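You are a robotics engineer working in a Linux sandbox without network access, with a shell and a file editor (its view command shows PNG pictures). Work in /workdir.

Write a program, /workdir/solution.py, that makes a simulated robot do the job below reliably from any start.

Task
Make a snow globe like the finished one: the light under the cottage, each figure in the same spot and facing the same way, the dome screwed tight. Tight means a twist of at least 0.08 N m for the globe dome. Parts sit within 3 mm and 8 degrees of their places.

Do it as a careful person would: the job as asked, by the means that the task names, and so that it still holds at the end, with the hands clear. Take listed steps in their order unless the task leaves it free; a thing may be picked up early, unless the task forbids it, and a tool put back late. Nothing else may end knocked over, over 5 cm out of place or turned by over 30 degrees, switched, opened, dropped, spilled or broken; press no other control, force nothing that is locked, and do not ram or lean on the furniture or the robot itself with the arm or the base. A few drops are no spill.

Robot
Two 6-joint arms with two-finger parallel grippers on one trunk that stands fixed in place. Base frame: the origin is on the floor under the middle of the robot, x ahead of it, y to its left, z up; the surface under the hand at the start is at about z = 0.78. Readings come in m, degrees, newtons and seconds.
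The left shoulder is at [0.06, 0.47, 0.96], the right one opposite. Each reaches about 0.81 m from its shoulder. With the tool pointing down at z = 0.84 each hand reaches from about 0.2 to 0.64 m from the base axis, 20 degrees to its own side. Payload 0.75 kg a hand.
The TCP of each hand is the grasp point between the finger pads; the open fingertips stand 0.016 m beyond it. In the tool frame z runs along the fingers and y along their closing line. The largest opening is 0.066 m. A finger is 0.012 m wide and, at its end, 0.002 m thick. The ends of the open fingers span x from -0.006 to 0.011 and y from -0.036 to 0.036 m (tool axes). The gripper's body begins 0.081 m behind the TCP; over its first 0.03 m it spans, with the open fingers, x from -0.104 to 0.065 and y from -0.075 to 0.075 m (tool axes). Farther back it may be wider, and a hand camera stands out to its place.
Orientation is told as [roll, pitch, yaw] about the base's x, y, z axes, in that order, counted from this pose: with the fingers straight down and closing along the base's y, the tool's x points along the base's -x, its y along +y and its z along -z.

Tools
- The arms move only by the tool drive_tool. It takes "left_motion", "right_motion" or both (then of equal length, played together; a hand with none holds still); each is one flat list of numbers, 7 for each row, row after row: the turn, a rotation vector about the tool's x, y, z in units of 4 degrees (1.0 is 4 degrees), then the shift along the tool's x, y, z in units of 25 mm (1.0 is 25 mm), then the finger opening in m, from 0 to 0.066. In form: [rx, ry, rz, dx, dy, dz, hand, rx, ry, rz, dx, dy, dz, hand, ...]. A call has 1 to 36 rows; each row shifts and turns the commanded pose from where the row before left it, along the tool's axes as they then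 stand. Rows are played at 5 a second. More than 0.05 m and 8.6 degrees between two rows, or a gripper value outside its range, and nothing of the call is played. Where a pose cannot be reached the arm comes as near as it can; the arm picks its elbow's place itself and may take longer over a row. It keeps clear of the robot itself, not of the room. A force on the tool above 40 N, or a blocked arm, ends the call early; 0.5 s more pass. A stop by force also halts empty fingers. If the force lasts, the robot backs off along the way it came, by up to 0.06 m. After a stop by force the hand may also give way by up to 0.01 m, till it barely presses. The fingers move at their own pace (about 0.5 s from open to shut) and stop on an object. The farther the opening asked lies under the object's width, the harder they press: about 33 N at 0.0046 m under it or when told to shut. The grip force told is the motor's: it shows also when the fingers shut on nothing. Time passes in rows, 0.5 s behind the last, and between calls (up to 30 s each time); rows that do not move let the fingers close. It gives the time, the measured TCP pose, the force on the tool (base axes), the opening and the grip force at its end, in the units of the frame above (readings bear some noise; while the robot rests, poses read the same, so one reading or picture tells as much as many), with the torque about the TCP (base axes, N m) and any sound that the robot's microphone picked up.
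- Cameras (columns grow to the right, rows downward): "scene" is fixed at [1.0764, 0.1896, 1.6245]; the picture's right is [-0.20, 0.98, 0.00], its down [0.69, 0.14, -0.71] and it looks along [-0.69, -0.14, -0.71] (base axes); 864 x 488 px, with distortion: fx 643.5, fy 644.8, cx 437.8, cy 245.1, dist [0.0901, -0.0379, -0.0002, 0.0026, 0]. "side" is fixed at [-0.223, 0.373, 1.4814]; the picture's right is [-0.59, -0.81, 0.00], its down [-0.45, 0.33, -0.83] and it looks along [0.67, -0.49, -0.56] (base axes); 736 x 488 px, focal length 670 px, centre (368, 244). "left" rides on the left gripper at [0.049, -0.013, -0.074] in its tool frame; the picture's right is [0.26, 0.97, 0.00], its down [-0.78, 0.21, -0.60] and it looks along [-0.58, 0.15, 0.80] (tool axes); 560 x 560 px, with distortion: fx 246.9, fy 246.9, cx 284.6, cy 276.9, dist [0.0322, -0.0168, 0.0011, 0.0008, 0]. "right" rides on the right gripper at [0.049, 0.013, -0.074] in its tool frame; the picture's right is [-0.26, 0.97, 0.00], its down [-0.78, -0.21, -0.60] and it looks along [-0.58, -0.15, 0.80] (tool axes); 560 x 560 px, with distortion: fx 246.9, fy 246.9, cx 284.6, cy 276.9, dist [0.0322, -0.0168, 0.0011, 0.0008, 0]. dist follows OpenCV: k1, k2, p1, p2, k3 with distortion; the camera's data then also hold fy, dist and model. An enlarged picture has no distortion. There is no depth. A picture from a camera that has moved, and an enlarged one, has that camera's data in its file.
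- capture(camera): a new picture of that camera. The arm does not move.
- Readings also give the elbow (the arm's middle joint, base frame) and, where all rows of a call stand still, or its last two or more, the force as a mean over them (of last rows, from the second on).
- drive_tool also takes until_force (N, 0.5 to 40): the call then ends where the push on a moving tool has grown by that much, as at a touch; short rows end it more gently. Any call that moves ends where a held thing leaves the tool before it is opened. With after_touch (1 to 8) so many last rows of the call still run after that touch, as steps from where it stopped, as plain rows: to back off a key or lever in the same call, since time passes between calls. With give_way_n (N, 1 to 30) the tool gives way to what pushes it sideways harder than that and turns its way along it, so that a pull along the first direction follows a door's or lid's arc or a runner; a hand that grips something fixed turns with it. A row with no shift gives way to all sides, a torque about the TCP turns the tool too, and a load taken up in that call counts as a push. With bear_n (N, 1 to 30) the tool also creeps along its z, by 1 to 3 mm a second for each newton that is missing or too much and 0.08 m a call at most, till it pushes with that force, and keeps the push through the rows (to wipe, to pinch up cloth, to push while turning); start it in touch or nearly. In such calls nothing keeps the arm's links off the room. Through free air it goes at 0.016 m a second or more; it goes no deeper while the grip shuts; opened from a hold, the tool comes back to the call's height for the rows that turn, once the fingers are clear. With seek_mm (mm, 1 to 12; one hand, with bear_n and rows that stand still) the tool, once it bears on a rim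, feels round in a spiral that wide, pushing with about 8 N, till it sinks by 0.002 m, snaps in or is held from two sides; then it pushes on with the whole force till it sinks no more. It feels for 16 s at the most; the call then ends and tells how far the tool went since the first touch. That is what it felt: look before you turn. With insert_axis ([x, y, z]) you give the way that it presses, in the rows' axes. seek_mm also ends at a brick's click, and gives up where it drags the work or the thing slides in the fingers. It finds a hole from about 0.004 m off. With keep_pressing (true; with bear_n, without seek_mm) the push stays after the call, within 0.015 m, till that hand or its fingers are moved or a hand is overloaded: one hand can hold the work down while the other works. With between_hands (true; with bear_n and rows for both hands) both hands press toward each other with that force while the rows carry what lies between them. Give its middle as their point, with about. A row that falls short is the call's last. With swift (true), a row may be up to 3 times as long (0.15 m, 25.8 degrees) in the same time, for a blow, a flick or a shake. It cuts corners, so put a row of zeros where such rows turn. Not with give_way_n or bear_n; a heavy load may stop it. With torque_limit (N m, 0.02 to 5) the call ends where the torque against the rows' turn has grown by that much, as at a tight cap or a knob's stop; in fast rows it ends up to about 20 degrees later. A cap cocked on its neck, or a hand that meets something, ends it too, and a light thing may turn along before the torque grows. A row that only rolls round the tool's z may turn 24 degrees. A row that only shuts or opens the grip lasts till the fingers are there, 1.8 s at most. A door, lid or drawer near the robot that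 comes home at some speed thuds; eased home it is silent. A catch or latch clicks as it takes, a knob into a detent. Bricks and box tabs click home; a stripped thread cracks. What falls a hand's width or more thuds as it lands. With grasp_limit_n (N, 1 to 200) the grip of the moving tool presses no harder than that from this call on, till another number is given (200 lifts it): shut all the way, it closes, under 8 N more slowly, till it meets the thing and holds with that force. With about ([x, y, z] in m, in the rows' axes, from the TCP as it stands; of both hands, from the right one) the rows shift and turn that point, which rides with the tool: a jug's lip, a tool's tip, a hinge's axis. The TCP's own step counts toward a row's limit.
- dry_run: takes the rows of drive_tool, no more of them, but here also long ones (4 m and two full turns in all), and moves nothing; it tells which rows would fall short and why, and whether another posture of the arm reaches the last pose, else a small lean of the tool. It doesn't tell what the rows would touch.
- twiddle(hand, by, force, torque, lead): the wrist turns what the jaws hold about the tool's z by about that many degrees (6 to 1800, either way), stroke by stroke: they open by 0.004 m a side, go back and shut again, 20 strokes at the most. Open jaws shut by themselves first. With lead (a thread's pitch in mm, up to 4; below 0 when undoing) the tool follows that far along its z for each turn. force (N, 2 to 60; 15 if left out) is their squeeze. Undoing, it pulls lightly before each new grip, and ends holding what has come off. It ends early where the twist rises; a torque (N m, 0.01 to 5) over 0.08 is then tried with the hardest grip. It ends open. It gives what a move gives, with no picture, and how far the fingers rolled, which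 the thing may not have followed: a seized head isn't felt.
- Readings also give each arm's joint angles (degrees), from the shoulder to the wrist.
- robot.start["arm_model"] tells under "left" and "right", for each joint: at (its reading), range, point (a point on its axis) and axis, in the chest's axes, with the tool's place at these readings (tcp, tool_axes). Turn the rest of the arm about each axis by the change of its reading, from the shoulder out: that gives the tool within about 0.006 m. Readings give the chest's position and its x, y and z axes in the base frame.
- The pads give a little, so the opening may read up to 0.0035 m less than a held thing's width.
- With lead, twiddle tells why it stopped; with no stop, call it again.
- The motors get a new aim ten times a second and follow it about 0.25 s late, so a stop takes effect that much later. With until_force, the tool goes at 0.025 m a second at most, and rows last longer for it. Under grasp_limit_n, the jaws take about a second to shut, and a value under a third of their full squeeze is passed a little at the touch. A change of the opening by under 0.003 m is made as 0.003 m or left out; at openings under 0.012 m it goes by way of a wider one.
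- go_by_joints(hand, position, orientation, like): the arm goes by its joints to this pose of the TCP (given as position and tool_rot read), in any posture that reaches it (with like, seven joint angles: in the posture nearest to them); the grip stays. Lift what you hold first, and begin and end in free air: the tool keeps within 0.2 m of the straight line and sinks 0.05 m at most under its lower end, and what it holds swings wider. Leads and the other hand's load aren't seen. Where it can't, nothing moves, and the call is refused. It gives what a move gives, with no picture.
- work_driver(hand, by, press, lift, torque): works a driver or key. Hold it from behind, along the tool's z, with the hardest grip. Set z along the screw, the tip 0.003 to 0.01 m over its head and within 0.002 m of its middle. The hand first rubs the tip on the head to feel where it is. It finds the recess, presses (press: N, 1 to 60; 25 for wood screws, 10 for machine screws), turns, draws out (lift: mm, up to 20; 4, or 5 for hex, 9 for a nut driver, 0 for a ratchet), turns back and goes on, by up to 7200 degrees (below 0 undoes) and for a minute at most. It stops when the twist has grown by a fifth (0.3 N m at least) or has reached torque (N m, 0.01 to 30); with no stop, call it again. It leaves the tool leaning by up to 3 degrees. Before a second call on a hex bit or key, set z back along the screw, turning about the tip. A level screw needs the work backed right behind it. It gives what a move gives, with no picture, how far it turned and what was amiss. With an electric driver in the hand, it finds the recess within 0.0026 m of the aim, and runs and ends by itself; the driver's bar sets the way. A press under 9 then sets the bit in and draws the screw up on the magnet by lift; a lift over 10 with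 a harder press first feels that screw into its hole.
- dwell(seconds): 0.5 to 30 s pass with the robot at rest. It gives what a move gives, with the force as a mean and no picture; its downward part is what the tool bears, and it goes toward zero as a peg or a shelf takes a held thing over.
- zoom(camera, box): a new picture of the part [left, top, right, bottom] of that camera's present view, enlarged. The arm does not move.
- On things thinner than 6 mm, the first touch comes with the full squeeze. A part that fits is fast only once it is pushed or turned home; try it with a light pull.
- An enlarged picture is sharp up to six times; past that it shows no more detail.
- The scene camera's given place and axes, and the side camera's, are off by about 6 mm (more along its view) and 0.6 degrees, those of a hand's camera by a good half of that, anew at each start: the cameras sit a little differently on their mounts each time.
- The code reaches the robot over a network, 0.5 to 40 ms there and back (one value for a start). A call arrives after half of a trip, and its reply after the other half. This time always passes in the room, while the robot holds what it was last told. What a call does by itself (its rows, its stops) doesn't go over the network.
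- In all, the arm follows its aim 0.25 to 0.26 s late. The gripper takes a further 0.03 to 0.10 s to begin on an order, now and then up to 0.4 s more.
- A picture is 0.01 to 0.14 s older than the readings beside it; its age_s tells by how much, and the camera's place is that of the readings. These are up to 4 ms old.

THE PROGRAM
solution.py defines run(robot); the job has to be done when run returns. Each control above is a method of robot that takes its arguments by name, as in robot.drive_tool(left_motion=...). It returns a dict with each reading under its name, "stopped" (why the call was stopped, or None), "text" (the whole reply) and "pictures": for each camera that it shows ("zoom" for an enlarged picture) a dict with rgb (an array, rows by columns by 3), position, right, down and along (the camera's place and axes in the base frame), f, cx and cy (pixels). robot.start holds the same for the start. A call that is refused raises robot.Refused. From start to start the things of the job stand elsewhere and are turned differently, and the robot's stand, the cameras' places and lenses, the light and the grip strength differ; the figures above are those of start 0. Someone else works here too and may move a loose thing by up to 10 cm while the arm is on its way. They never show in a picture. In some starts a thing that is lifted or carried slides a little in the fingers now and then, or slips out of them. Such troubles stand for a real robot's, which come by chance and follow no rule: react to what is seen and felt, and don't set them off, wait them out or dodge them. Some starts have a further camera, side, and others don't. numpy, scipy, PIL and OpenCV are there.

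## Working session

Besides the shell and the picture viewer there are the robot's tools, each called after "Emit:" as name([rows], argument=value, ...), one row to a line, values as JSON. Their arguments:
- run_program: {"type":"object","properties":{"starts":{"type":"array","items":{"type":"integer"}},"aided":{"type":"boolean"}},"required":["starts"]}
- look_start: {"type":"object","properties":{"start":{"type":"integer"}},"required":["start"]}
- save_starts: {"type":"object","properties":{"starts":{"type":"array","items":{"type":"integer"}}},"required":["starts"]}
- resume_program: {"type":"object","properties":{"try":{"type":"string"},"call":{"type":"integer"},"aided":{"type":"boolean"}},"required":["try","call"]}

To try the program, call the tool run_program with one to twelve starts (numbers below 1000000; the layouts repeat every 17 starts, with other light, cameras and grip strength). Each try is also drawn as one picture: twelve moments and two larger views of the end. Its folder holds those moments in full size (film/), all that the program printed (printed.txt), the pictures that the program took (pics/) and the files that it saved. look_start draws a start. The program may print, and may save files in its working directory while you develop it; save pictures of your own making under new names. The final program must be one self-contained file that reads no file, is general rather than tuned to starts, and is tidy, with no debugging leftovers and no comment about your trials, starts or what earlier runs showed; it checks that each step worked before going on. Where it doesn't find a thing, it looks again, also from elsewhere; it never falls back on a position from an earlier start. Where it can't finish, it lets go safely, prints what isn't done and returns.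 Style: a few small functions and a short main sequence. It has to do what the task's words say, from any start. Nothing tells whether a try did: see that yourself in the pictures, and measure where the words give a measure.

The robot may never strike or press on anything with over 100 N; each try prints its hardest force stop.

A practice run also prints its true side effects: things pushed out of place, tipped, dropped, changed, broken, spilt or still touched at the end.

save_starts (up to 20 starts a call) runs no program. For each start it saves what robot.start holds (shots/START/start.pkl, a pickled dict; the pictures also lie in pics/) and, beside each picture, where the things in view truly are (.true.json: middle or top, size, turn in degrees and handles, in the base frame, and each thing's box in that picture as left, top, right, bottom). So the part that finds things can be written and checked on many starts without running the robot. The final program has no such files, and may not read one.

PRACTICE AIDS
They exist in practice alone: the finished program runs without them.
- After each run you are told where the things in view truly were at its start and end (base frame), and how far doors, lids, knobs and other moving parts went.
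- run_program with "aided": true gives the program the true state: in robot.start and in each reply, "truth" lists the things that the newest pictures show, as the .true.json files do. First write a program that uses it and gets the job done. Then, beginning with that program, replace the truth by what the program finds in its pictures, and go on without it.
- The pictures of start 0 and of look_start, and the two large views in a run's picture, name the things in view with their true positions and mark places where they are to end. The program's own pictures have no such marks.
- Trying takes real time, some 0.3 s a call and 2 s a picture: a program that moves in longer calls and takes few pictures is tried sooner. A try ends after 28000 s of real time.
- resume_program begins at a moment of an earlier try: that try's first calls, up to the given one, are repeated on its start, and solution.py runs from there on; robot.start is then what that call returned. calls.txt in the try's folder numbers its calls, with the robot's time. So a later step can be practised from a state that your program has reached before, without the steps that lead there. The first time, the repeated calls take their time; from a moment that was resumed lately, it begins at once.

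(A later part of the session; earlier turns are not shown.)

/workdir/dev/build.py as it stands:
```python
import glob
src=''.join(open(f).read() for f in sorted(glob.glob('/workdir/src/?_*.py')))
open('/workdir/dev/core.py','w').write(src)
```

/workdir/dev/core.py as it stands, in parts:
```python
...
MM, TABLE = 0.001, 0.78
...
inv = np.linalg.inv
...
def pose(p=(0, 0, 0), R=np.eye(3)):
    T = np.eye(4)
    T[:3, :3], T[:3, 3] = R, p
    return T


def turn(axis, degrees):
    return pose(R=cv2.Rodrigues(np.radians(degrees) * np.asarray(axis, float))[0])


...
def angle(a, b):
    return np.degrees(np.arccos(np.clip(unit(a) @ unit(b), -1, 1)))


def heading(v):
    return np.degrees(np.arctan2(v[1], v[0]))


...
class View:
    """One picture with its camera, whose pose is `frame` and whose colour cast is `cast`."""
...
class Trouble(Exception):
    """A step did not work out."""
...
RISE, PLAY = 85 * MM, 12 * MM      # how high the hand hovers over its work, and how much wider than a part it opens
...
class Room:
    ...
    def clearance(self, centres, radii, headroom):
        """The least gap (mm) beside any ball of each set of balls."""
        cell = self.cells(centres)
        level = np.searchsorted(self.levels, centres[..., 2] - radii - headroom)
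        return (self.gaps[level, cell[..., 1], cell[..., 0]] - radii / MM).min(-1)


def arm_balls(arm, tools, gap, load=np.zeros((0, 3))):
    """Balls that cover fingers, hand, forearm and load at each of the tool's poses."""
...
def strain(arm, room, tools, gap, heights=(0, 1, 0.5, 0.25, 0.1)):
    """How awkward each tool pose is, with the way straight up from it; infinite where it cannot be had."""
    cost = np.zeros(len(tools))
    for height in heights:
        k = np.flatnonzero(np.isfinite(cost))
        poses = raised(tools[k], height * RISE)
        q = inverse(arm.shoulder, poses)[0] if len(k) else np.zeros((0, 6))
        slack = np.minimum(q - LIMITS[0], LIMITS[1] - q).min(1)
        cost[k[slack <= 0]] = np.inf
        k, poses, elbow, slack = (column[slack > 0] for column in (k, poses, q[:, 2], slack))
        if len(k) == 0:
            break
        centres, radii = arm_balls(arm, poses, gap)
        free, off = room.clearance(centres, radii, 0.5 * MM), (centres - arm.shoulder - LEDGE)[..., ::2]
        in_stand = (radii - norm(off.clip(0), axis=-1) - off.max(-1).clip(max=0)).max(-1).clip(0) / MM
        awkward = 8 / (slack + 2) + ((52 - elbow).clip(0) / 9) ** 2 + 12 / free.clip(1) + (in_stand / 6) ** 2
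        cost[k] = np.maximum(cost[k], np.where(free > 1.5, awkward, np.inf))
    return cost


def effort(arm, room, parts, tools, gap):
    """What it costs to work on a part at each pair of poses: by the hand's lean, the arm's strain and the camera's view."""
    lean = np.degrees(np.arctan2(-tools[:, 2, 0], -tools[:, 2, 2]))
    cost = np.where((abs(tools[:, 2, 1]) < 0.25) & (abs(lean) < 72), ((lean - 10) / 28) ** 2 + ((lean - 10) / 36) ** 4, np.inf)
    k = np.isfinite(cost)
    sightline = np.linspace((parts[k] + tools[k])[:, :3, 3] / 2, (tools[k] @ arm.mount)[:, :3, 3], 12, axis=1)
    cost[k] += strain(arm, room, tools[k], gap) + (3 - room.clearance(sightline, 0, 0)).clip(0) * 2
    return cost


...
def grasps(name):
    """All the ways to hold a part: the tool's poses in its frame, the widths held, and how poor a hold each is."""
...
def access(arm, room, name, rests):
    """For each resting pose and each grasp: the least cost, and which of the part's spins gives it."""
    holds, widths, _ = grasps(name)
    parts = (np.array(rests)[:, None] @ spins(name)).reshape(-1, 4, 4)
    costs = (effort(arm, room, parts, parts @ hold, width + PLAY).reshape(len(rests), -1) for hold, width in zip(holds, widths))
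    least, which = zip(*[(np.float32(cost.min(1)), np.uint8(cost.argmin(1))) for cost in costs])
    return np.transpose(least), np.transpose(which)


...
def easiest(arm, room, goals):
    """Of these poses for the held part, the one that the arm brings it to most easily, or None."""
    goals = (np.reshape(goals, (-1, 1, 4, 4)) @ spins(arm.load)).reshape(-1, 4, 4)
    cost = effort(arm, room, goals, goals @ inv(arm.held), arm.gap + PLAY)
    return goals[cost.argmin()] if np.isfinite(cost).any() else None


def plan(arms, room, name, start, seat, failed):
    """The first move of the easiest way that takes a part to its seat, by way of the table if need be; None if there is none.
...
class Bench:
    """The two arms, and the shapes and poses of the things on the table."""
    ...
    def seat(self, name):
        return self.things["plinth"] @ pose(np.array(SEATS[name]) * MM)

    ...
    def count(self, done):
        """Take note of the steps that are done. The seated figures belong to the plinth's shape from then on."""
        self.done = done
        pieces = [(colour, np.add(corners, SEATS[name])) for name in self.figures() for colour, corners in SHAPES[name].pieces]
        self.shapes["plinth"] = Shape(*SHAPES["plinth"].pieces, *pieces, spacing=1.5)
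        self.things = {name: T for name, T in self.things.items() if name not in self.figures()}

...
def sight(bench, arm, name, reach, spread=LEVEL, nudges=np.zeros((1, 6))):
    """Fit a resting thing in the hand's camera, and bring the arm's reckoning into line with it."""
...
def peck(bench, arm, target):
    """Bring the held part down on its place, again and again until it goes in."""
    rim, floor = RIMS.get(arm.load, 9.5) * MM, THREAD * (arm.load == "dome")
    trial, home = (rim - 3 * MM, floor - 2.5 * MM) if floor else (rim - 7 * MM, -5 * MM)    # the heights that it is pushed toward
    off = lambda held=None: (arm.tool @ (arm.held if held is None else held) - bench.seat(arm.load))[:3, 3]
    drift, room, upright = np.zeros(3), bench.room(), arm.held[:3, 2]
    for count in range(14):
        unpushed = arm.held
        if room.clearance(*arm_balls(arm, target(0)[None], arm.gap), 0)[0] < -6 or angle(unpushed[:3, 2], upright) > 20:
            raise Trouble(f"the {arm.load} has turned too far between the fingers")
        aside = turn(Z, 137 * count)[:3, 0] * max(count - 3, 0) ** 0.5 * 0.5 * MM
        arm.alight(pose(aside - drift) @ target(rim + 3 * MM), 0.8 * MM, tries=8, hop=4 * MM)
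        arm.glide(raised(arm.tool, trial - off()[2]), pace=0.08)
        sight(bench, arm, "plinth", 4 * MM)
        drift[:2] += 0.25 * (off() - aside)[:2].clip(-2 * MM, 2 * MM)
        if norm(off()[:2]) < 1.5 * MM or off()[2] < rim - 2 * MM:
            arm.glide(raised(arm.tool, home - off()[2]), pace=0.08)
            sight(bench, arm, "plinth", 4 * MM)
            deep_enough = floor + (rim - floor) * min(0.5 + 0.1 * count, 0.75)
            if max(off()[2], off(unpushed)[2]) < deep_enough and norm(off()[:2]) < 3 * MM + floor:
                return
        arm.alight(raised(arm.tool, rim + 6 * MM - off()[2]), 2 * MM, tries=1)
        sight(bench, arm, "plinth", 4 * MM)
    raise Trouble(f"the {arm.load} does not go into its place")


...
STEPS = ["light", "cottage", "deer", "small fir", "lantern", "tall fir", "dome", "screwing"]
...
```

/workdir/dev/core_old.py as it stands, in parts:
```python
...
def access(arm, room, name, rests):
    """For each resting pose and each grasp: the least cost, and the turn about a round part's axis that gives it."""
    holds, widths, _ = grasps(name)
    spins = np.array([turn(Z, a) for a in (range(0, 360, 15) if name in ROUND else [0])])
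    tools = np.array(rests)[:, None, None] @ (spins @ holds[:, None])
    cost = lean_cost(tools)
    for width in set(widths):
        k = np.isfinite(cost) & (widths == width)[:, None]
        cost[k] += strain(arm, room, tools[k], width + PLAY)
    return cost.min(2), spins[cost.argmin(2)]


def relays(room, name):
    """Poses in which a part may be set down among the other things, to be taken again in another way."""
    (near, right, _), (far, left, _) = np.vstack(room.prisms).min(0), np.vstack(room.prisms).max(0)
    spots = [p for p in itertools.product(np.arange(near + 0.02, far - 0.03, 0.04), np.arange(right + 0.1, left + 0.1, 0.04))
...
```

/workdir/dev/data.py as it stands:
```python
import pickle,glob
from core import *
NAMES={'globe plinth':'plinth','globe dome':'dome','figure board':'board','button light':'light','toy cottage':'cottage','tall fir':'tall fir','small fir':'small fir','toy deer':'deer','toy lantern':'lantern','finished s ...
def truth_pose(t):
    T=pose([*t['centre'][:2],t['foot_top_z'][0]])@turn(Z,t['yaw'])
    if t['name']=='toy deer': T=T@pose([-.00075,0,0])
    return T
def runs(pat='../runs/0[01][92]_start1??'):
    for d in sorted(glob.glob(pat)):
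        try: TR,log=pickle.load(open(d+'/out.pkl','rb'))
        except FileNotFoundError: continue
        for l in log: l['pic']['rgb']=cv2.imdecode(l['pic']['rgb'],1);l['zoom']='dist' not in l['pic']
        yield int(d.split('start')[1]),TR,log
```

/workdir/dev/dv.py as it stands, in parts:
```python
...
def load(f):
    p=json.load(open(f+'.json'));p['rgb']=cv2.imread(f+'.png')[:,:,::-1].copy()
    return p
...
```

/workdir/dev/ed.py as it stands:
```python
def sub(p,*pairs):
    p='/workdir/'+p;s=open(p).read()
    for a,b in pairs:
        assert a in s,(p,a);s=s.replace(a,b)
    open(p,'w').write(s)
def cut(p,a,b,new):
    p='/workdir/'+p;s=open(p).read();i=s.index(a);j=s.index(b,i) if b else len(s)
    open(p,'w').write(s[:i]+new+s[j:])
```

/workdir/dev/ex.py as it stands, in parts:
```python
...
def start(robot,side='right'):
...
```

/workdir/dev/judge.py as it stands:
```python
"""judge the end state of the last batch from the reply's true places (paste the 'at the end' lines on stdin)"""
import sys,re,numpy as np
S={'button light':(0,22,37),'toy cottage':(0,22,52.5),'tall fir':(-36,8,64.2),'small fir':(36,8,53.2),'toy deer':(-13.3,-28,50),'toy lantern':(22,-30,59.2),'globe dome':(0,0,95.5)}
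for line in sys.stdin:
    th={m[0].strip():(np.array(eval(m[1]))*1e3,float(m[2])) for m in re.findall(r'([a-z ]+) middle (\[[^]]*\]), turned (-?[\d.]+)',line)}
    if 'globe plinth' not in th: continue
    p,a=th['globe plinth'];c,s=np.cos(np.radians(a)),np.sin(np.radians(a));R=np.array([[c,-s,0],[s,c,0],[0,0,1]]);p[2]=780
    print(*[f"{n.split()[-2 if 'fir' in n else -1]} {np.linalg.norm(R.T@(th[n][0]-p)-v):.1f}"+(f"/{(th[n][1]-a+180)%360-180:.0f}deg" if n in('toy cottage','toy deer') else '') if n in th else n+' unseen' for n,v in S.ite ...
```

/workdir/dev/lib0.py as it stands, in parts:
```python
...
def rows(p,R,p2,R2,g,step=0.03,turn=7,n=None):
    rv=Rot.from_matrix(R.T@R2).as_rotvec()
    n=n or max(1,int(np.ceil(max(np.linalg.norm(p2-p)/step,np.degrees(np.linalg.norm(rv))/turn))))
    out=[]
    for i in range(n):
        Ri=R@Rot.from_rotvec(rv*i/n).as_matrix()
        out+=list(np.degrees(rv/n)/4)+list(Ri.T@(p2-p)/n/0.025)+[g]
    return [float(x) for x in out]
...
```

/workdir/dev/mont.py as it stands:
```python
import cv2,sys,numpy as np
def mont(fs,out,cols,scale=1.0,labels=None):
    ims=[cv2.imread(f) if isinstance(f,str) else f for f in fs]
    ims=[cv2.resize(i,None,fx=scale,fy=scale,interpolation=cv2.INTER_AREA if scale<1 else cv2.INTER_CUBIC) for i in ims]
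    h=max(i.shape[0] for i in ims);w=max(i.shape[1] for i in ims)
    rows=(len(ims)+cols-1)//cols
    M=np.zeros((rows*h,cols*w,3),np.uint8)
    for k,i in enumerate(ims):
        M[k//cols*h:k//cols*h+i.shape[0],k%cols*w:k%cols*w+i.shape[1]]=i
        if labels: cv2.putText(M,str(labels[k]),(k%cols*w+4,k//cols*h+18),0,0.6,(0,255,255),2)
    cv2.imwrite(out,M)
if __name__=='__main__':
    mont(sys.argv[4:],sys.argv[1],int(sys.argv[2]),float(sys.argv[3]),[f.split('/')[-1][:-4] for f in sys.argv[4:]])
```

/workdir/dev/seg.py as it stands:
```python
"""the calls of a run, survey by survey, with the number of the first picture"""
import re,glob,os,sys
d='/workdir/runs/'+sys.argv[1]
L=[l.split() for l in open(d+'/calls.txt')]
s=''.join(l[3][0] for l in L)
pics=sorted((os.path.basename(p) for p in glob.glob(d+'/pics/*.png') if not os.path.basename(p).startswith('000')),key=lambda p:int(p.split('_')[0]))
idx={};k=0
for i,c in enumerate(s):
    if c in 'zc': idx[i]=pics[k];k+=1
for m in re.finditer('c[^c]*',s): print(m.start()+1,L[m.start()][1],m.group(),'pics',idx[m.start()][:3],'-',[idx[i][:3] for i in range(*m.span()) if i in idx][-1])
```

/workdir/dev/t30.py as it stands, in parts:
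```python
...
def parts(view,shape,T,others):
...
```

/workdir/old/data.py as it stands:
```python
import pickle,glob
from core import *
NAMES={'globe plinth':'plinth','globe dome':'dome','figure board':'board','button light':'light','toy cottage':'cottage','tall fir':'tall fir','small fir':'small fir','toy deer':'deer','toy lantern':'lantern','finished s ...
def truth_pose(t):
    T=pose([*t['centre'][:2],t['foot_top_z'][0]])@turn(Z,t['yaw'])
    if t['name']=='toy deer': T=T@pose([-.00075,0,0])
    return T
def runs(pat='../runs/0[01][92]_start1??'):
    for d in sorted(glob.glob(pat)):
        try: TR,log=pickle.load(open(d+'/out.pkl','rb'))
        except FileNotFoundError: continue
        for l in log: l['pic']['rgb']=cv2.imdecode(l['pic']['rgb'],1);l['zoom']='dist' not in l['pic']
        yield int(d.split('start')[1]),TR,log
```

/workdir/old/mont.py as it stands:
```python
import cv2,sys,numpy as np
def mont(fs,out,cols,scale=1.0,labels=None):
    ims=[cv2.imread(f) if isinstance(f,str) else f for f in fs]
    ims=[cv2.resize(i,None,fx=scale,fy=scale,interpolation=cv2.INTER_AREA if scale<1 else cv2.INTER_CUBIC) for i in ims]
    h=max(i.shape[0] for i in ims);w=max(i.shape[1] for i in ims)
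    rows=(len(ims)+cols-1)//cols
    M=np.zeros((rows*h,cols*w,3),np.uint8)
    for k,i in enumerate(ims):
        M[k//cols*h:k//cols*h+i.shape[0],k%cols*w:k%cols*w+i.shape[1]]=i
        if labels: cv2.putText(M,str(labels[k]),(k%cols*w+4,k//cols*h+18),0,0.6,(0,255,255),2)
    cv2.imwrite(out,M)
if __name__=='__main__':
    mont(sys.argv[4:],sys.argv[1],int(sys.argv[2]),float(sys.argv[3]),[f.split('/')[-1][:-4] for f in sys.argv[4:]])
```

View /workdir/dev/m1.png

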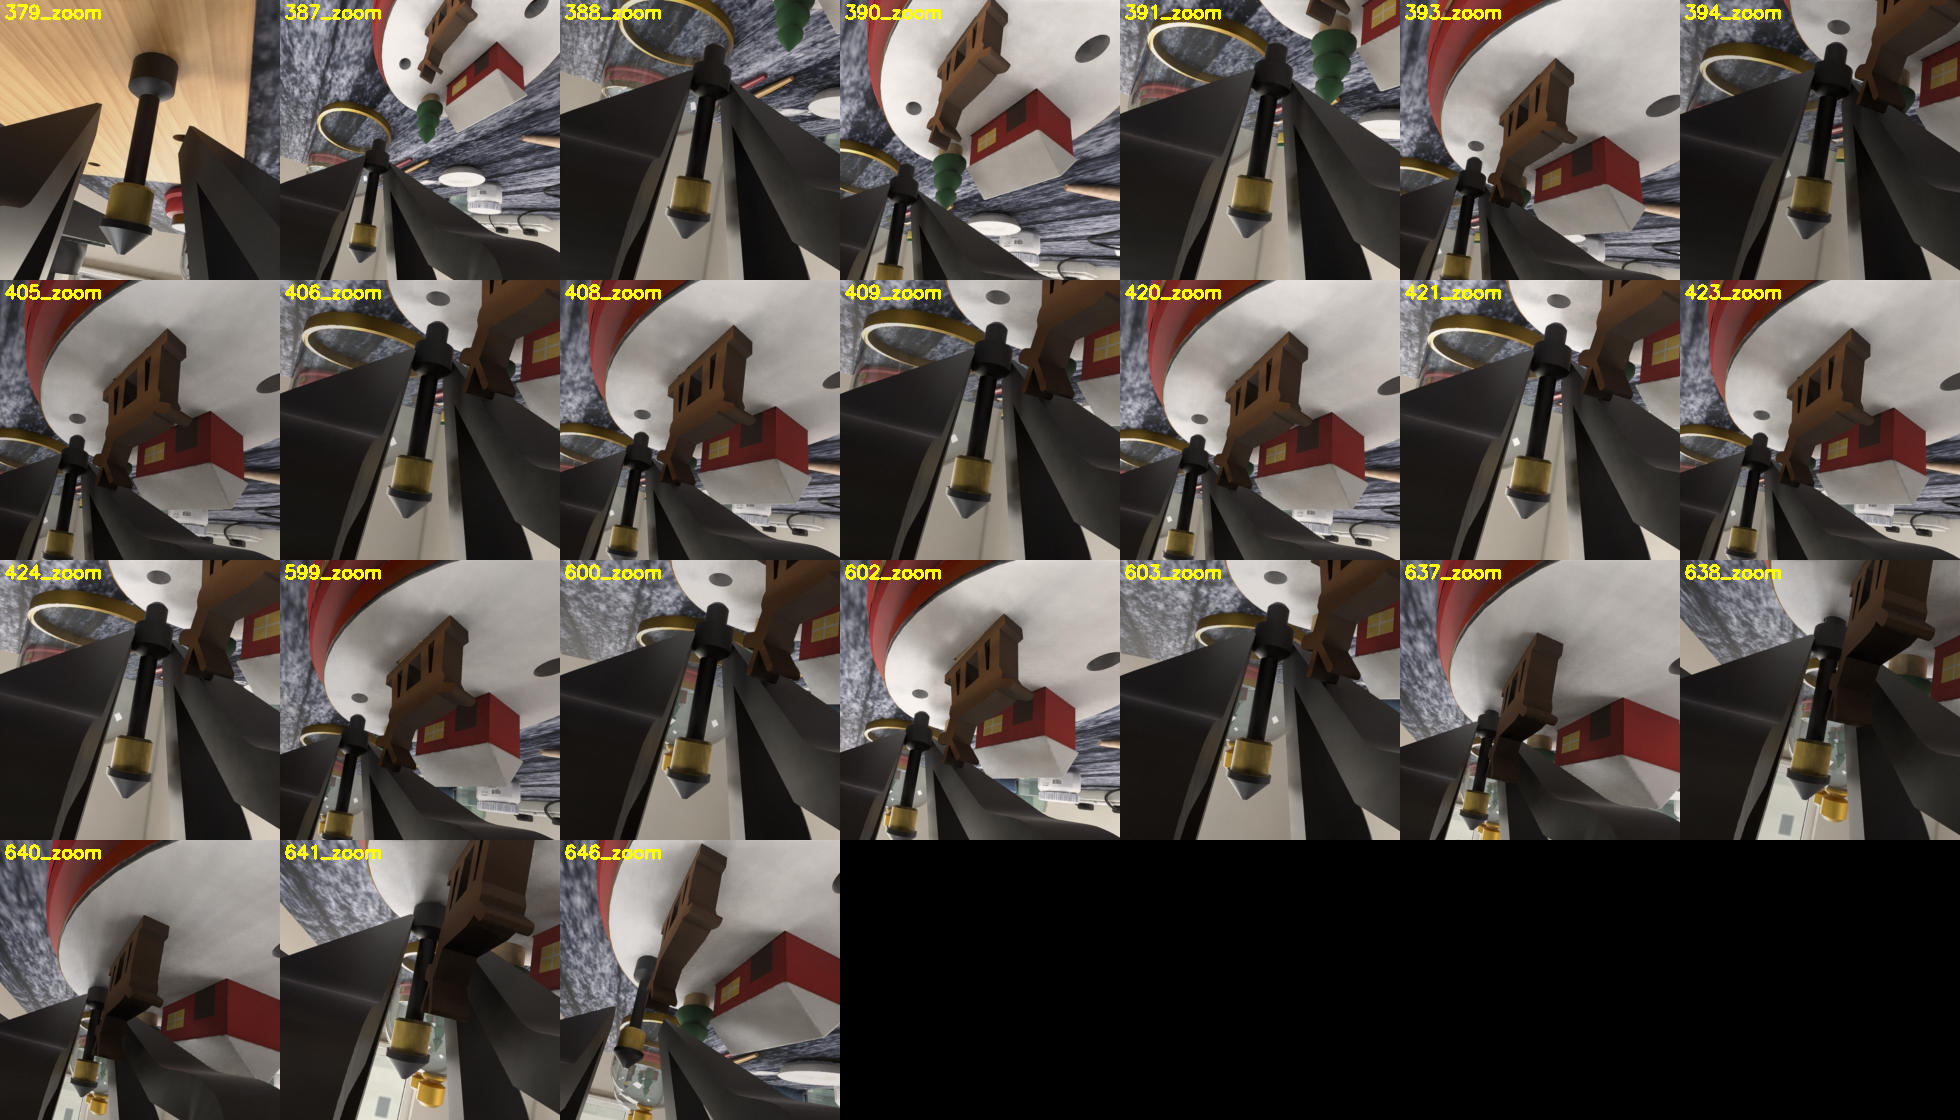

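```bash
cd /workdir && python3 dev/judge.py <<'E'
globe plinth middle [0.482, -0.09, 0.798], turned 23.0 degrees; button light middle [0.474, -0.069, 0.817], turned -23.0 degrees; toy cottage middle [0.473, -0.069, 0.832], turned 23.0 degrees; tall fir middle [0.446, -0.096, 0.844], turned 116.0 degrees; small fir middle [0.511, -0.068, 0.833], turned -52.0 degrees; toy deer middle [0.481, -0.121, 0.83], turned 23.0 degrees; toy lantern middle [0.513, -0.109, 0.839], turned -173.0 degrees; globe dome middle [0.482, -0.09, 0.876], turned 114.0 degrees
globe plinth middle [0.426, -0.141, 0.798], turned -96.0 degrees; button light middle [0.447, -0.143, 0.817], turned -52.0 degrees; toy cottage middle [0.448, -0.144, 0.832], turned -96.0 degrees; tall fir middle [0.437, -0.106, 0.844], turned 144.0 degrees; small fir middle [0.43, -0.178, 0.833], turned -20.0 degrees; toy deer middle [0.399, -0.125, 0.83], turned -95.0 degrees; toy lantern middle [0.394, -0.16, 0.839], turned -85.0 degrees; globe dome middle [0.426, -0.141, 0.876], turned 47.0 degrees
globe plinth middle [0.359, -0.154, 0.798], turned 20.0 degrees; button light middle [0.351, -0.134, 0.817], turned -141.0 degrees; toy cottage middle [0.352, -0.134, 0.832], turned 20.0 degrees; tall fir middle [0.323, -0.159, 0.844], turned -138.0 degrees; small fir middle [0.39, -0.135, 0.833], turned -121.0 degrees; toy deer middle [0.356, -0.185, 0.83], turned 20.0 degrees; toy lantern middle [0.39, -0.175, 0.839], turned 144.0 degrees; globe dome middle [0.359, -0.154, 0.876], turned -152.0 degrees
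globe plinth middle [0.385, -0.139, 0.798], turned -91.0 degrees; button light middle [0.406, -0.14, 0.817], turned -16.0 degrees; toy cottage middle [0.407, -0.14, 0.832], turned -91.0 degrees; tall fir middle [0.393, -0.104, 0.844], turned 165.0 degrees; small fir middle [0.392, -0.175, 0.833], turned 123.0 degrees; toy deer middle [0.357, -0.126, 0.83], turned -91.0 degrees; toy lantern middle [0.355, -0.161, 0.839], turned -9.0 degrees; globe dome middle [0.385, -0.139, 0.876], turned 82.0 degrees
E
python3 dev/seg.py 112_start352 2>&1 | cut -c1-200; python3 dev/seg.py 112_start353 2>&1 | head -5 | cut -c1-200
cd dev; cat > /tmp/h.py <<'E'
from dv import *
class R: start=pickle.load(open('../shots/9/start.pkl','rb'))
b=Bench(R());P=lambda x,y,z,a:pose([x,y,z])@turn(Z,a)
for yaw in(-88,-86,-84):
  b.things={'plinth':P(.454,-.095,.78,yaw),'board':P(.4,.1,.78,-90),'dome':P(.446,-.275,.78,0),'tall fir':P(.347,.251,.78,0),'lantern':P(.435,.155,.786,0),'sample':P(.46,-.457,.78,0)};b.count(STEPS[:4])
  room=b.room('lantern');m=plan(b.arms,room,'lantern',b.things['lantern'],b.seat('lantern'),[]);T=m.goal@m.grasp
  print(yaw,m.arm.side,m.final,'lean',angle(T[:3,2],-Z).round(),'heading',heading(-T[:3,0]).round(),'clear open/shut',[room.clearance(*arm_balls(m.arm,T[None],g),.5*MM).round(1) for g in(m.width+PLAY,m.width)])
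for n in(393,405,599,637):
    v=View(load(f'../runs/111_start349/pics/{n}_zoom'));p=json.load(open(f'../runs/111_start349/pics/{n}_zoom.json'));T=v.frame@inv(b.arms[0].mount);print(n,T[:3,3].round(3),'lean',angle(T[:3,2],-Z).round(),'heading',heading(-T[:3,0]).round())
E
PYTHONPATH=.:$PYTHONPATH python3 /tmp/h.py
```

```text
light 1.0 | cottage 1.0/0deg | tall 0.8 | small 1.2 | deer 0.3/0deg | lantern 1.0 | dome 0.5
light 0.9 | cottage 0.9/0deg | tall 0.7 | small 0.5 | deer 0.6/1deg | lantern 0.4 | dome 0.5
light 0.8 | cottage 1.0/0deg | tall 0.6 | small 0.9 | deer 0.2/0deg | lantern 0.4 | dome 0.5
light 1.2 | cottage 0.8/0deg | tall 1.1 | small 0.4 | deer 0.8/0deg | lantern 0.7 | dome 0.5
3 9.7 czzzzzzzzzzzzzzzzzzzzddzdzdzzzd pics 004 - 038
34 49.8 cdzdddzdddddddzzddzzddzzddzzdzzddddzdd pics 041 - 085
72 119.6 czdzdzddzdddddzzdzzddzzdddzzdzzddddzdd pics 089 - 130
110 185.4 czddzdzdzzzd pics 134 - 145
122 209.2 czdzdddzdddddddzddzddddd pics 148 - 169
146 269.2 czdzdddzddddddzzddzzdzzdddddzzdzzdzzdddddddddzzdzzddddzdd pics 176 - 235
203 376.6 czdzddzdddddzzddzzddzzdddddzzdzzddddzddd pics 238 - 277
243 459.6 czdzddzdddddddzddzddddd pics 281 - 299
266 512.8 czdzdddzdddddddddzzddzzddzzdddddddddzzdzzddddzdd pics 305 - 353
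314 618.4 czdzdddzdddddddzzddzzddzzddzzdzzddddzdd pics 356 - 394
353 699.8 czdzdddzdddddddzzddzzddzzddzzdddddddddzzdzzddddzdd pics 397 - 446
403 813.3 cdzddzddddddddddddddddddzddzddddddddddddddddddzddzddddddddddddddddddzdddzddddddddddddddddddzdzdddddddzdzddddddddzddd pics 449 - 564
519 990.7 czzzzzzzzz pics 568 - 577
3 9.9 czzzzzzzzzzzzzzzzzddzdzdzzzd pics 004 - 035
31 49.8 czzzzzzzzzzdzdddzdddddddd pics 038 - 056
56 95.2 czzzzzzzzzzddzdzdzzzd pics 069 - 090
77 118.3 czzzzzzzzzdzdddzddddddddzzddzzdzzddddzzdzzddddzdd pics 093 - 146
126 200.1 czzzzzzzzzzdzdzddzdddddddzzddzzdzzddddddddzzdzzddddzdd pics 150 - 206
-88 left False lean 10.0 heading -60.0 clear open/shut [array([21.9]), array([25.9])]
-86 left False lean 10.0 heading -60.0 clear open/shut [array([21.9]), array([25.9])]
-84 left True lean 40.0 heading -69.0 clear open/shut [array([2.3]), array([-4.7])]
393 [ 0.43  -0.112  0.865] lean 42.0 heading -60.0
405 [ 0.431 -0.11   0.864] lean 46.0 heading -60.0
599 [ 0.406 -0.089  0.865] lean 48.0 heading -68.0
637 [ 0.406 -0.092  0.853] lean 45.0 heading -82.0
```

```bash
cd /workdir && sed -n 222,245p runs/112_start352/calls.txt | tr '\n' ';'; echo; sed -n 42,57p runs/112_start353/calls.txt | tr '\n' ';'; sel(){ ls runs/$1/pics/*.png | awk -F/ -v a=$2 -v b=$3 '{split($NF,x,"_"); if(x[1]>=a && x[1]<=b) print}'; }; python3 dev/mont.py dev/m1.png 6 0.45 $(sel 112_start353 38 38) $(sel 112_start353 49 69) $(sel 112_start352 268 281); ls runs/112_start352/film; cat runs/112_start352/printed.txt
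```

```text
222 426.1 s drive_tool;223 426.1 s zoom;224 426.4 s zoom;225 428.7 s drive_tool;226 431.6 s drive_tool;227 435.0 s drive_tool;228 437.9 s drive_tool;229 439.9 s drive_tool;230 439.9 s zoom;231 440.1 s zoom;232 442.5 s drive_tool;233 442.5 s zoom;234 442.7 s zoom;235 443.9 s drive_tool;236 445.2 s drive_tool;237 447.4 s drive_tool;238 448.5 s drive_tool;239 448.5 s zoom;240 451.8 s drive_tool;241 453.4 s drive_tool;242 459.6 s drive_tool;243 459.6 s capture;244 460.0 s zoom;245 468.7 s drive_tool;
42 60.8 s drive_tool;43 60.8 s zoom;44 62.3 s drive_tool;45 67.0 s drive_tool;46 70.4 s drive_tool;47 70.4 s zoom;48 72.0 s drive_tool;49 75.6 s drive_tool;50 78.5 s drive_tool;51 82.3 s drive_tool;52 83.6 s drive_tool;53 85.0 s drive_tool;54 88.3 s drive_tool;55 95.1 s drive_tool;56 95.2 s capture;57 95.5 s zoom;00_0s.png
01_50s.png
02_81s.png
03_136s.png
04_185s.png
05_269s.png
06_377s.png
07_540s.png
08_618s.png
09_742s.png
10_857s.png
11_992s.png
Trying again: the right arm was stopped: stopped in row 5 (right hand): the force on the tool passed its limit at 40 N (the readings are from after the stop); the commanded pose is now the measured one
The snow globe is finished.
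```

View /workdir/dev/m1.png

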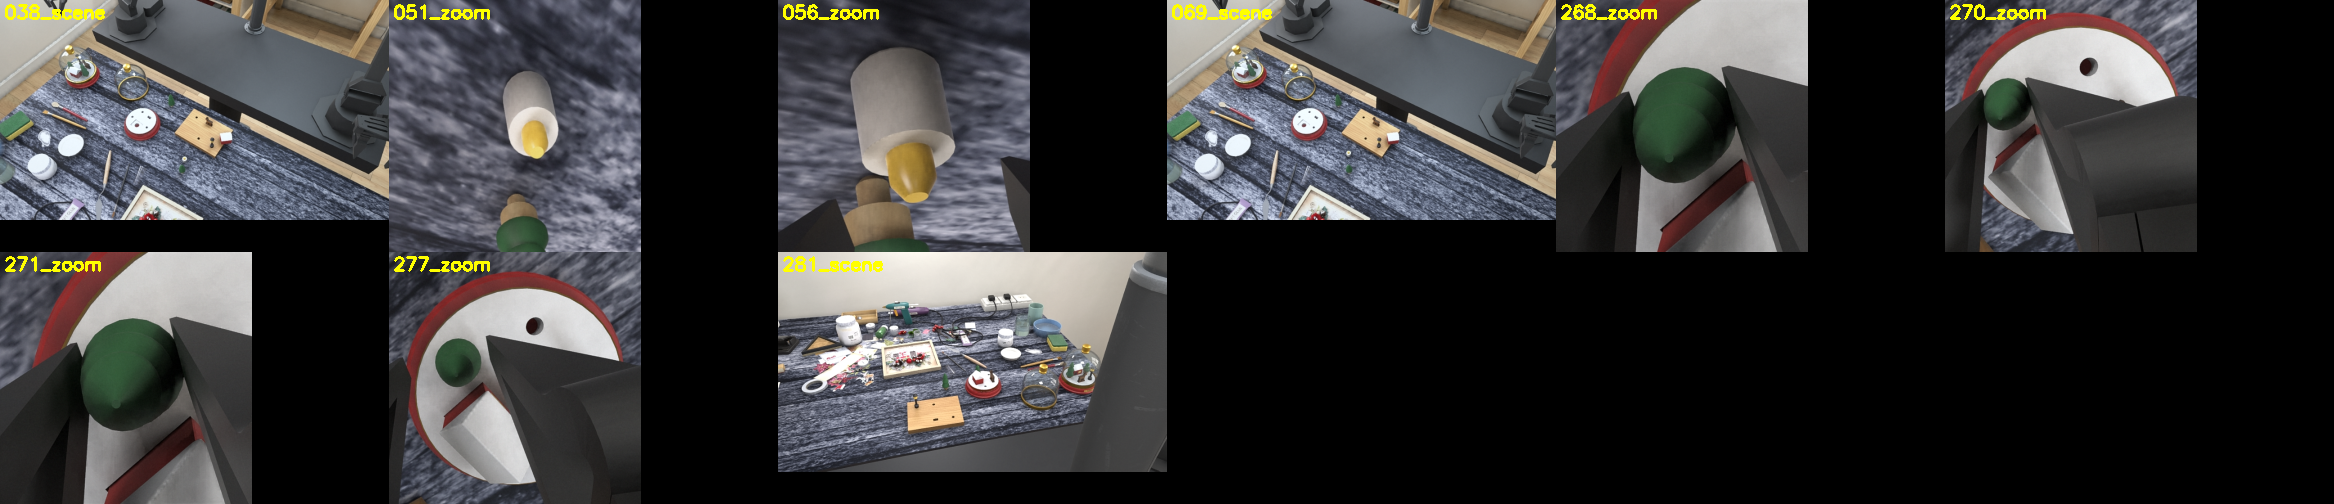

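View /workdir/runs/112_start352/film.png

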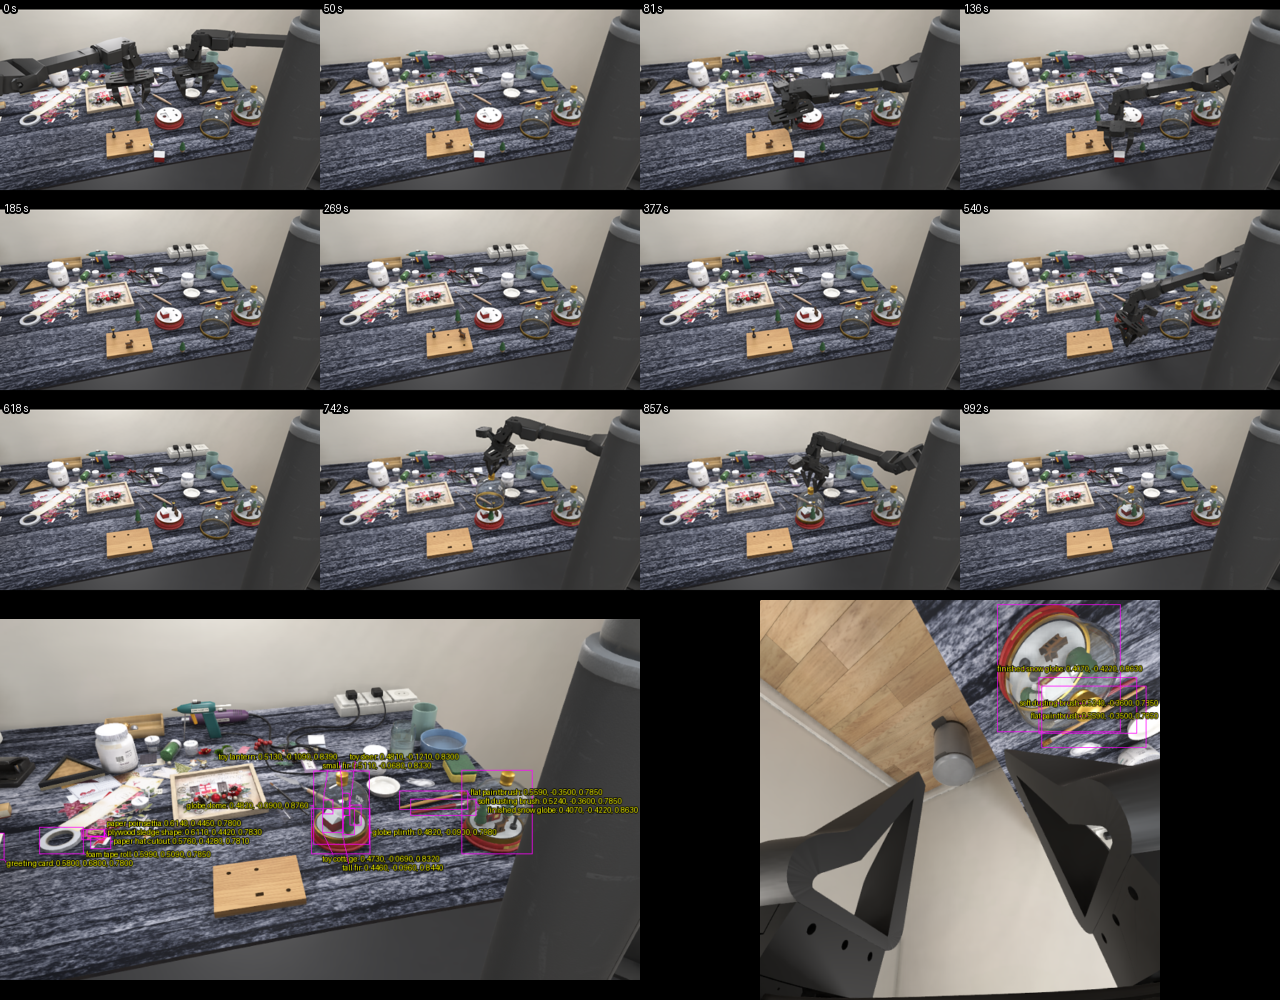

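```bash
cd /workdir/dev && cp core.py core_110.py && cat > /tmp/e.py <<'E'
from ed import *
sub('src/e_plan.py',
("def effort(arm, room, parts, tools, gap):","def effort(arm, room, parts, tools, width):"),
('''    cost[k] += strain(arm, room, tools[k], gap) + (3 - room.clearance(sightline, 0, 0)).clip(0) * 2
''','''    opened, shut = strain(arm, room, tools[k], width + PLAY), strain(arm, room, tools[k], width, [0])
    cost[k] += np.maximum(opened, shut) + (3 - room.clearance(sightline, 0, 0)).clip(0) * 2
'''),
("parts @ hold, width + PLAY)","parts @ hold, width)"),("inv(arm.held), arm.gap + PLAY)","inv(arm.held), arm.gap)"))
sub('src/g_skills.py',('''        sight(bench, arm, "plinth", 4 * MM)
        drift[:2] +=''','''        sight(bench, arm, "plinth", 4 * MM)
        if count > 2 and off()[2] > rim + 2.5 * MM + floor:
            raise Trouble(f"something keeps the {arm.load} above its place")
        drift[:2] +='''))
E
PYTHONPATH=.:$PYTHONPATH python3 /tmp/e.py && python3 build.py && diff core_110.py core.py; cat > t70.py <<'E'
"""whole plans with the old and the new planner, on the 17 layouts with the plinth turned and shifted a little"""
import sys,glob,json,pickle,collections,core,core_110,time
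from multiprocessing import Pool
from data import *
def one(job):
    s,seed=job;cv2.setNumThreads(1);rng=np.random.default_rng(seed*100+s)
    class R: start=pickle.load(open(f'../shots/{s}/start.pkl','rb'))
    th={}
    for f in [f for k in range(3000,3080) if k%17==s%17 for f in glob.glob(f'../shots/{k}/pics/*.true.json')]:
        j=json.load(open(f));j=j if isinstance(j,list) else j.get('things',j.get('truth'))
        for t in j:
            if t['name'] in NAMES: th[NAMES[t['name']]]=t
    jig=pose([*rng.uniform(-.004,.004,2),0])@turn(Z,rng.uniform(-5,5));rows=[]
    for M in(core_110,core):
        b=M.Bench(R());b.things={n:truth_pose(t) for n,t in th.items()};b.things['plinth']=b.things['plinth']@jig;row=[]
        for n in STEPS[:7]:
            x=''
            for _ in range(5):
                room=b.room(n);m=M.plan(b.arms,room,n,b.things[n],b.seat(n),[])
                if m is None: x+='NONE';break
                c=min(room.clearance(*arm_balls(m.arm,(T@m.grasp)[None],m.width),.5*MM)[0] for T in(m.start,m.goal));T=m.goal@m.grasp
                x+=f'{m.arm.side[0]}{np.degrees(np.arctan2(-T[2,0],-T[2,2])):.0f}'+(f'({c:.0f})' if c<1.5 else '')+' ';b.things[n]=m.goal
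                if m.final: break
            row.append(n+':'+x);b.count(b.done+[n])
        rows.append(row)
    print(s%17,seed,[f'{a}-> {b.split(":")[1]}' for a,b in zip(*rows) if a!=b or 'NONE' in b],flush=True)
with Pool(2) as p: list(p.imap_unordered(one,[(s,k) for k in range(2) for s in range(3000,3017)]))
E
PYTHONPATH=.:$PYTHONPATH timeout 570 python3 t70.py
```

```text
697c697
< def effort(arm, room, parts, tools, gap):
---
> def effort(arm, room, parts, tools, width):
703c703,704
<     cost[k] += strain(arm, room, tools[k], gap) + (3 - room.clearance(sightline, 0, 0)).clip(0) * 2
---
>     opened, shut = strain(arm, room, tools[k], width + PLAY), strain(arm, room, tools[k], width, [0])
>     cost[k] += np.maximum(opened, shut) + (3 - room.clearance(sightline, 0, 0)).clip(0) * 2
756c757
<     costs = (effort(arm, room, parts, parts @ hold, width + PLAY).reshape(len(rests), -1) for hold, width in zip(holds, widths))
---
>     costs = (effort(arm, room, parts, parts @ hold, width).reshape(len(rests), -1) for hold, width in zip(holds, widths))
779c780
<     cost = effort(arm, room, goals, goals @ inv(arm.held), arm.gap + PLAY)
---
>     cost = effort(arm, room, goals, goals @ inv(arm.held), arm.gap)
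1294a1296,1297
>         if count > 2 and off()[2] > rim + 2.5 * MM + floor:
>             raise Trouble(f"something keeps the {arm.load} above its place")
9 0 ['lantern:l10 r-0(1) -> l10 r10 ']
8 0 ['small fir:r20(-0) -> r20 r10 ']
10 0 []
11 0 ['lantern:l20(-0) -> l20 ']
13 0 []
12 0 ['small fir:r30(-3) -> r20 ']
14 0 []
15 0 []
16 0 ['tall fir:l-20(-1) -> l20 r10 ']
1 0 []
2 0 ['tall fir:r-0 -> r10 ']
0 0 []
4 0 []
3 0 []
6 0 []
5 0 []
8 1 []
7 0 []
10 1 []
9 1 []
11 1 ['lantern:l20(0) -> l-10 ']
13 1 []
12 1 ['small fir:r-20(-1) -> r20 ']
15 1 ['tall fir:l40 -> r30 ']
14 1 []
16 1 ['tall fir:l-20(-3) -> l20 r10 ']
```

```bash
cd /workdir/dev && cat > t71.py <<'E'
"""least cost of each seat with the old and the new planner, for shifted and turned plinths"""
import sys,pickle,core,core_110,time
from multiprocessing import Pool
from data import *
class R: start=pickle.load(open('../shots/0/start.pkl','rb'))
B={M:M.Bench(R()) for M in(core_110,core)}
def one(seed):
    cv2.setNumThreads(1);rng=np.random.default_rng(seed);p=np.r_[rng.uniform(.3,.54),rng.uniform(-.27,.02),TABLE];yaw=rng.uniform(0,360);out=[]
    for k,n in enumerate(STEPS[:6]):
        if k<2: continue
        c=[]
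        for M,b in B.items():
            b.things={'plinth':pose(p)@turn(Z,yaw),'dome':pose([.38,min(p[1]-.17,-.25),TABLE]),'board':pose([.36,p[1]+.19,TABLE])@turn(Z,90)};b.count(STEPS[:k]);room=b.room(n)
            c.append(min((M.access(a,room,n,[b.seat(n)])[0]+grasps(n)[2]).min() for a in b.arms))
        out.append((n,p[:2].round(2).tolist(),round(yaw),*np.round(c,1).tolist()))
    return out
t=time.time();O=[]
with Pool(2) as p:
    for r in p.imap_unordered(one,range(400)):
        O+=r
        if time.time()-t>240: break
a=np.array([o[3:] for o in O]);print(len(O),'unreachable old/new',np.isinf(a).sum(0),'median',np.median(a,0))
print([o for o in O if o[4]>o[3]+4])
E
PYTHONPATH=.:$PYTHONPATH timeout 400 python3 t71.py
```

```text
328 unreachable old/new [0 0] median [2.2 2.2]
[('lantern', [0.42, 0.01], 52, 5.8, 12.0), ('small fir', [0.47, -0.08], 25, 5.4, 16.2), ('tall fir', [0.48, -0.05], 167, 5.6, 10.7), ('tall fir', [0.49, -0.03], 197, 9.6, 14.7), ('small fir', [0.53, -0.12], 24, 10.8, 16.9), ('tall fir', [0.4, -0.0], 187, 6.0, 10.1)]
```

```bash
cd /workdir/dev && cat > /tmp/e.py <<'E'
from ed import *
cut('src/e_plan.py','    sightline = np.linspace(','    return cost\n\n\ndef travel','''    cost[k] += strain(arm, room, tools[k], width + PLAY)
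    k = np.isfinite(cost)
    if k.any():
        sightline = np.linspace((parts[k] + tools[k])[:, :3, 3] / 2, (tools[k] @ arm.mount)[:, :3, 3], 12, axis=1)
        when_shut = room.clearance(*arm_balls(arm, tools[k], width), 0.5 * MM)      # something may stand between the open fingers
        cost[k] += 2 * (3 - room.clearance(sightline, 0, 0)).clip(0) + 2 * (2 - when_shut).clip(0)
''')
E
PYTHONPATH=.:$PYTHONPATH python3 /tmp/e.py && python3 build.py && diff core_110.py core.py; sed -i 's/>240/>100/' t71.py; PYTHONPATH=.:$PYTHONPATH timeout 200 python3 t71.py; PYTHONPATH=.:$PYTHONPATH python3 /tmp/h.py | head -3; sed -i 's/\[(s,k) for k in range(2) for s in range(3000,3017)\]/[(3000,0),(3001,0),(3003,0),(3004,0),(3008,0),(3004,1),(3008,1),(3003,1)]/' t70.py; PYTHONPATH=.:$PYTHONPATH timeout 300 python3 t70.py
```

```text
697c697
< def effort(arm, room, parts, tools, gap):
---
> def effort(arm, room, parts, tools, width):
702,703c702,707
<     sightline = np.linspace((parts[k] + tools[k])[:, :3, 3] / 2, (tools[k] @ arm.mount)[:, :3, 3], 12, axis=1)
<     cost[k] += strain(arm, room, tools[k], gap) + (3 - room.clearance(sightline, 0, 0)).clip(0) * 2
---
>     cost[k] += strain(arm, room, tools[k], width + PLAY)
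>     k = np.isfinite(cost)
>     if k.any():
>         sightline = np.linspace((parts[k] + tools[k])[:, :3, 3] / 2, (tools[k] @ arm.mount)[:, :3, 3], 12, axis=1)
>         when_shut = room.clearance(*arm_balls(arm, tools[k], width), 0.5 * MM)      # something may stand between the open fingers
>         cost[k] += 2 * (3 - room.clearance(sightline, 0, 0)).clip(0) + 2 * (2 - when_shut).clip(0)
756c760
<     costs = (effort(arm, room, parts, parts @ hold, width + PLAY).reshape(len(rests), -1) for hold, width in zip(holds, widths))
---
>     costs = (effort(arm, room, parts, parts @ hold, width).reshape(len(rests), -1) for hold, width in zip(holds, widths))
779c783
<     cost = effort(arm, room, goals, goals @ inv(arm.held), arm.gap + PLAY)
---
>     cost = effort(arm, room, goals, goals @ inv(arm.held), arm.gap)
1294a1299,1300
>         if count > 2 and off()[2] > rim + 2.5 * MM + floor:
>             raise Trouble(f"something keeps the {arm.load} above its place")
144 unreachable old/new [0 0] median [2.2 2.2]
[('lantern', [0.42, 0.01], 52, 5.8, 12.0)]
-88 left False lean 10.0 heading -60.0 clear open/shut [array([21.9]), array([25.9])]
-86 left False lean 10.0 heading -60.0 clear open/shut [array([21.9]), array([25.9])]
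-84 left False lean 10.0 heading -60.0 clear open/shut [array([21.9]), array([25.9])]
9 0 ['lantern:l10 r-0(1) -> l10 r10 ']
8 0 ['small fir:r20(-0) -> r20 r10 ']
11 0 []
16 0 ['tall fir:l-20(-1) -> l20 r10 ']
12 0 ['small fir:r30(-3) -> r-20 ']
16 1 ['tall fir:l-20(-3) -> l20 r10 ']
12 1 ['small fir:r-20(-1) -> r20 ']
11 1 ['lantern:l20(0) -> l-10 ']
```

```bash
cd /workdir && cp dev/core.py solution.py && cp dev/core.py dev/sol_113.py && python3 -c "import solution" && python3 -c "print([(s,s%17) for s in (356,365,366,369)])"
```

```text
[(356, 16), (365, 8), (366, 9), (369, 12)]
```

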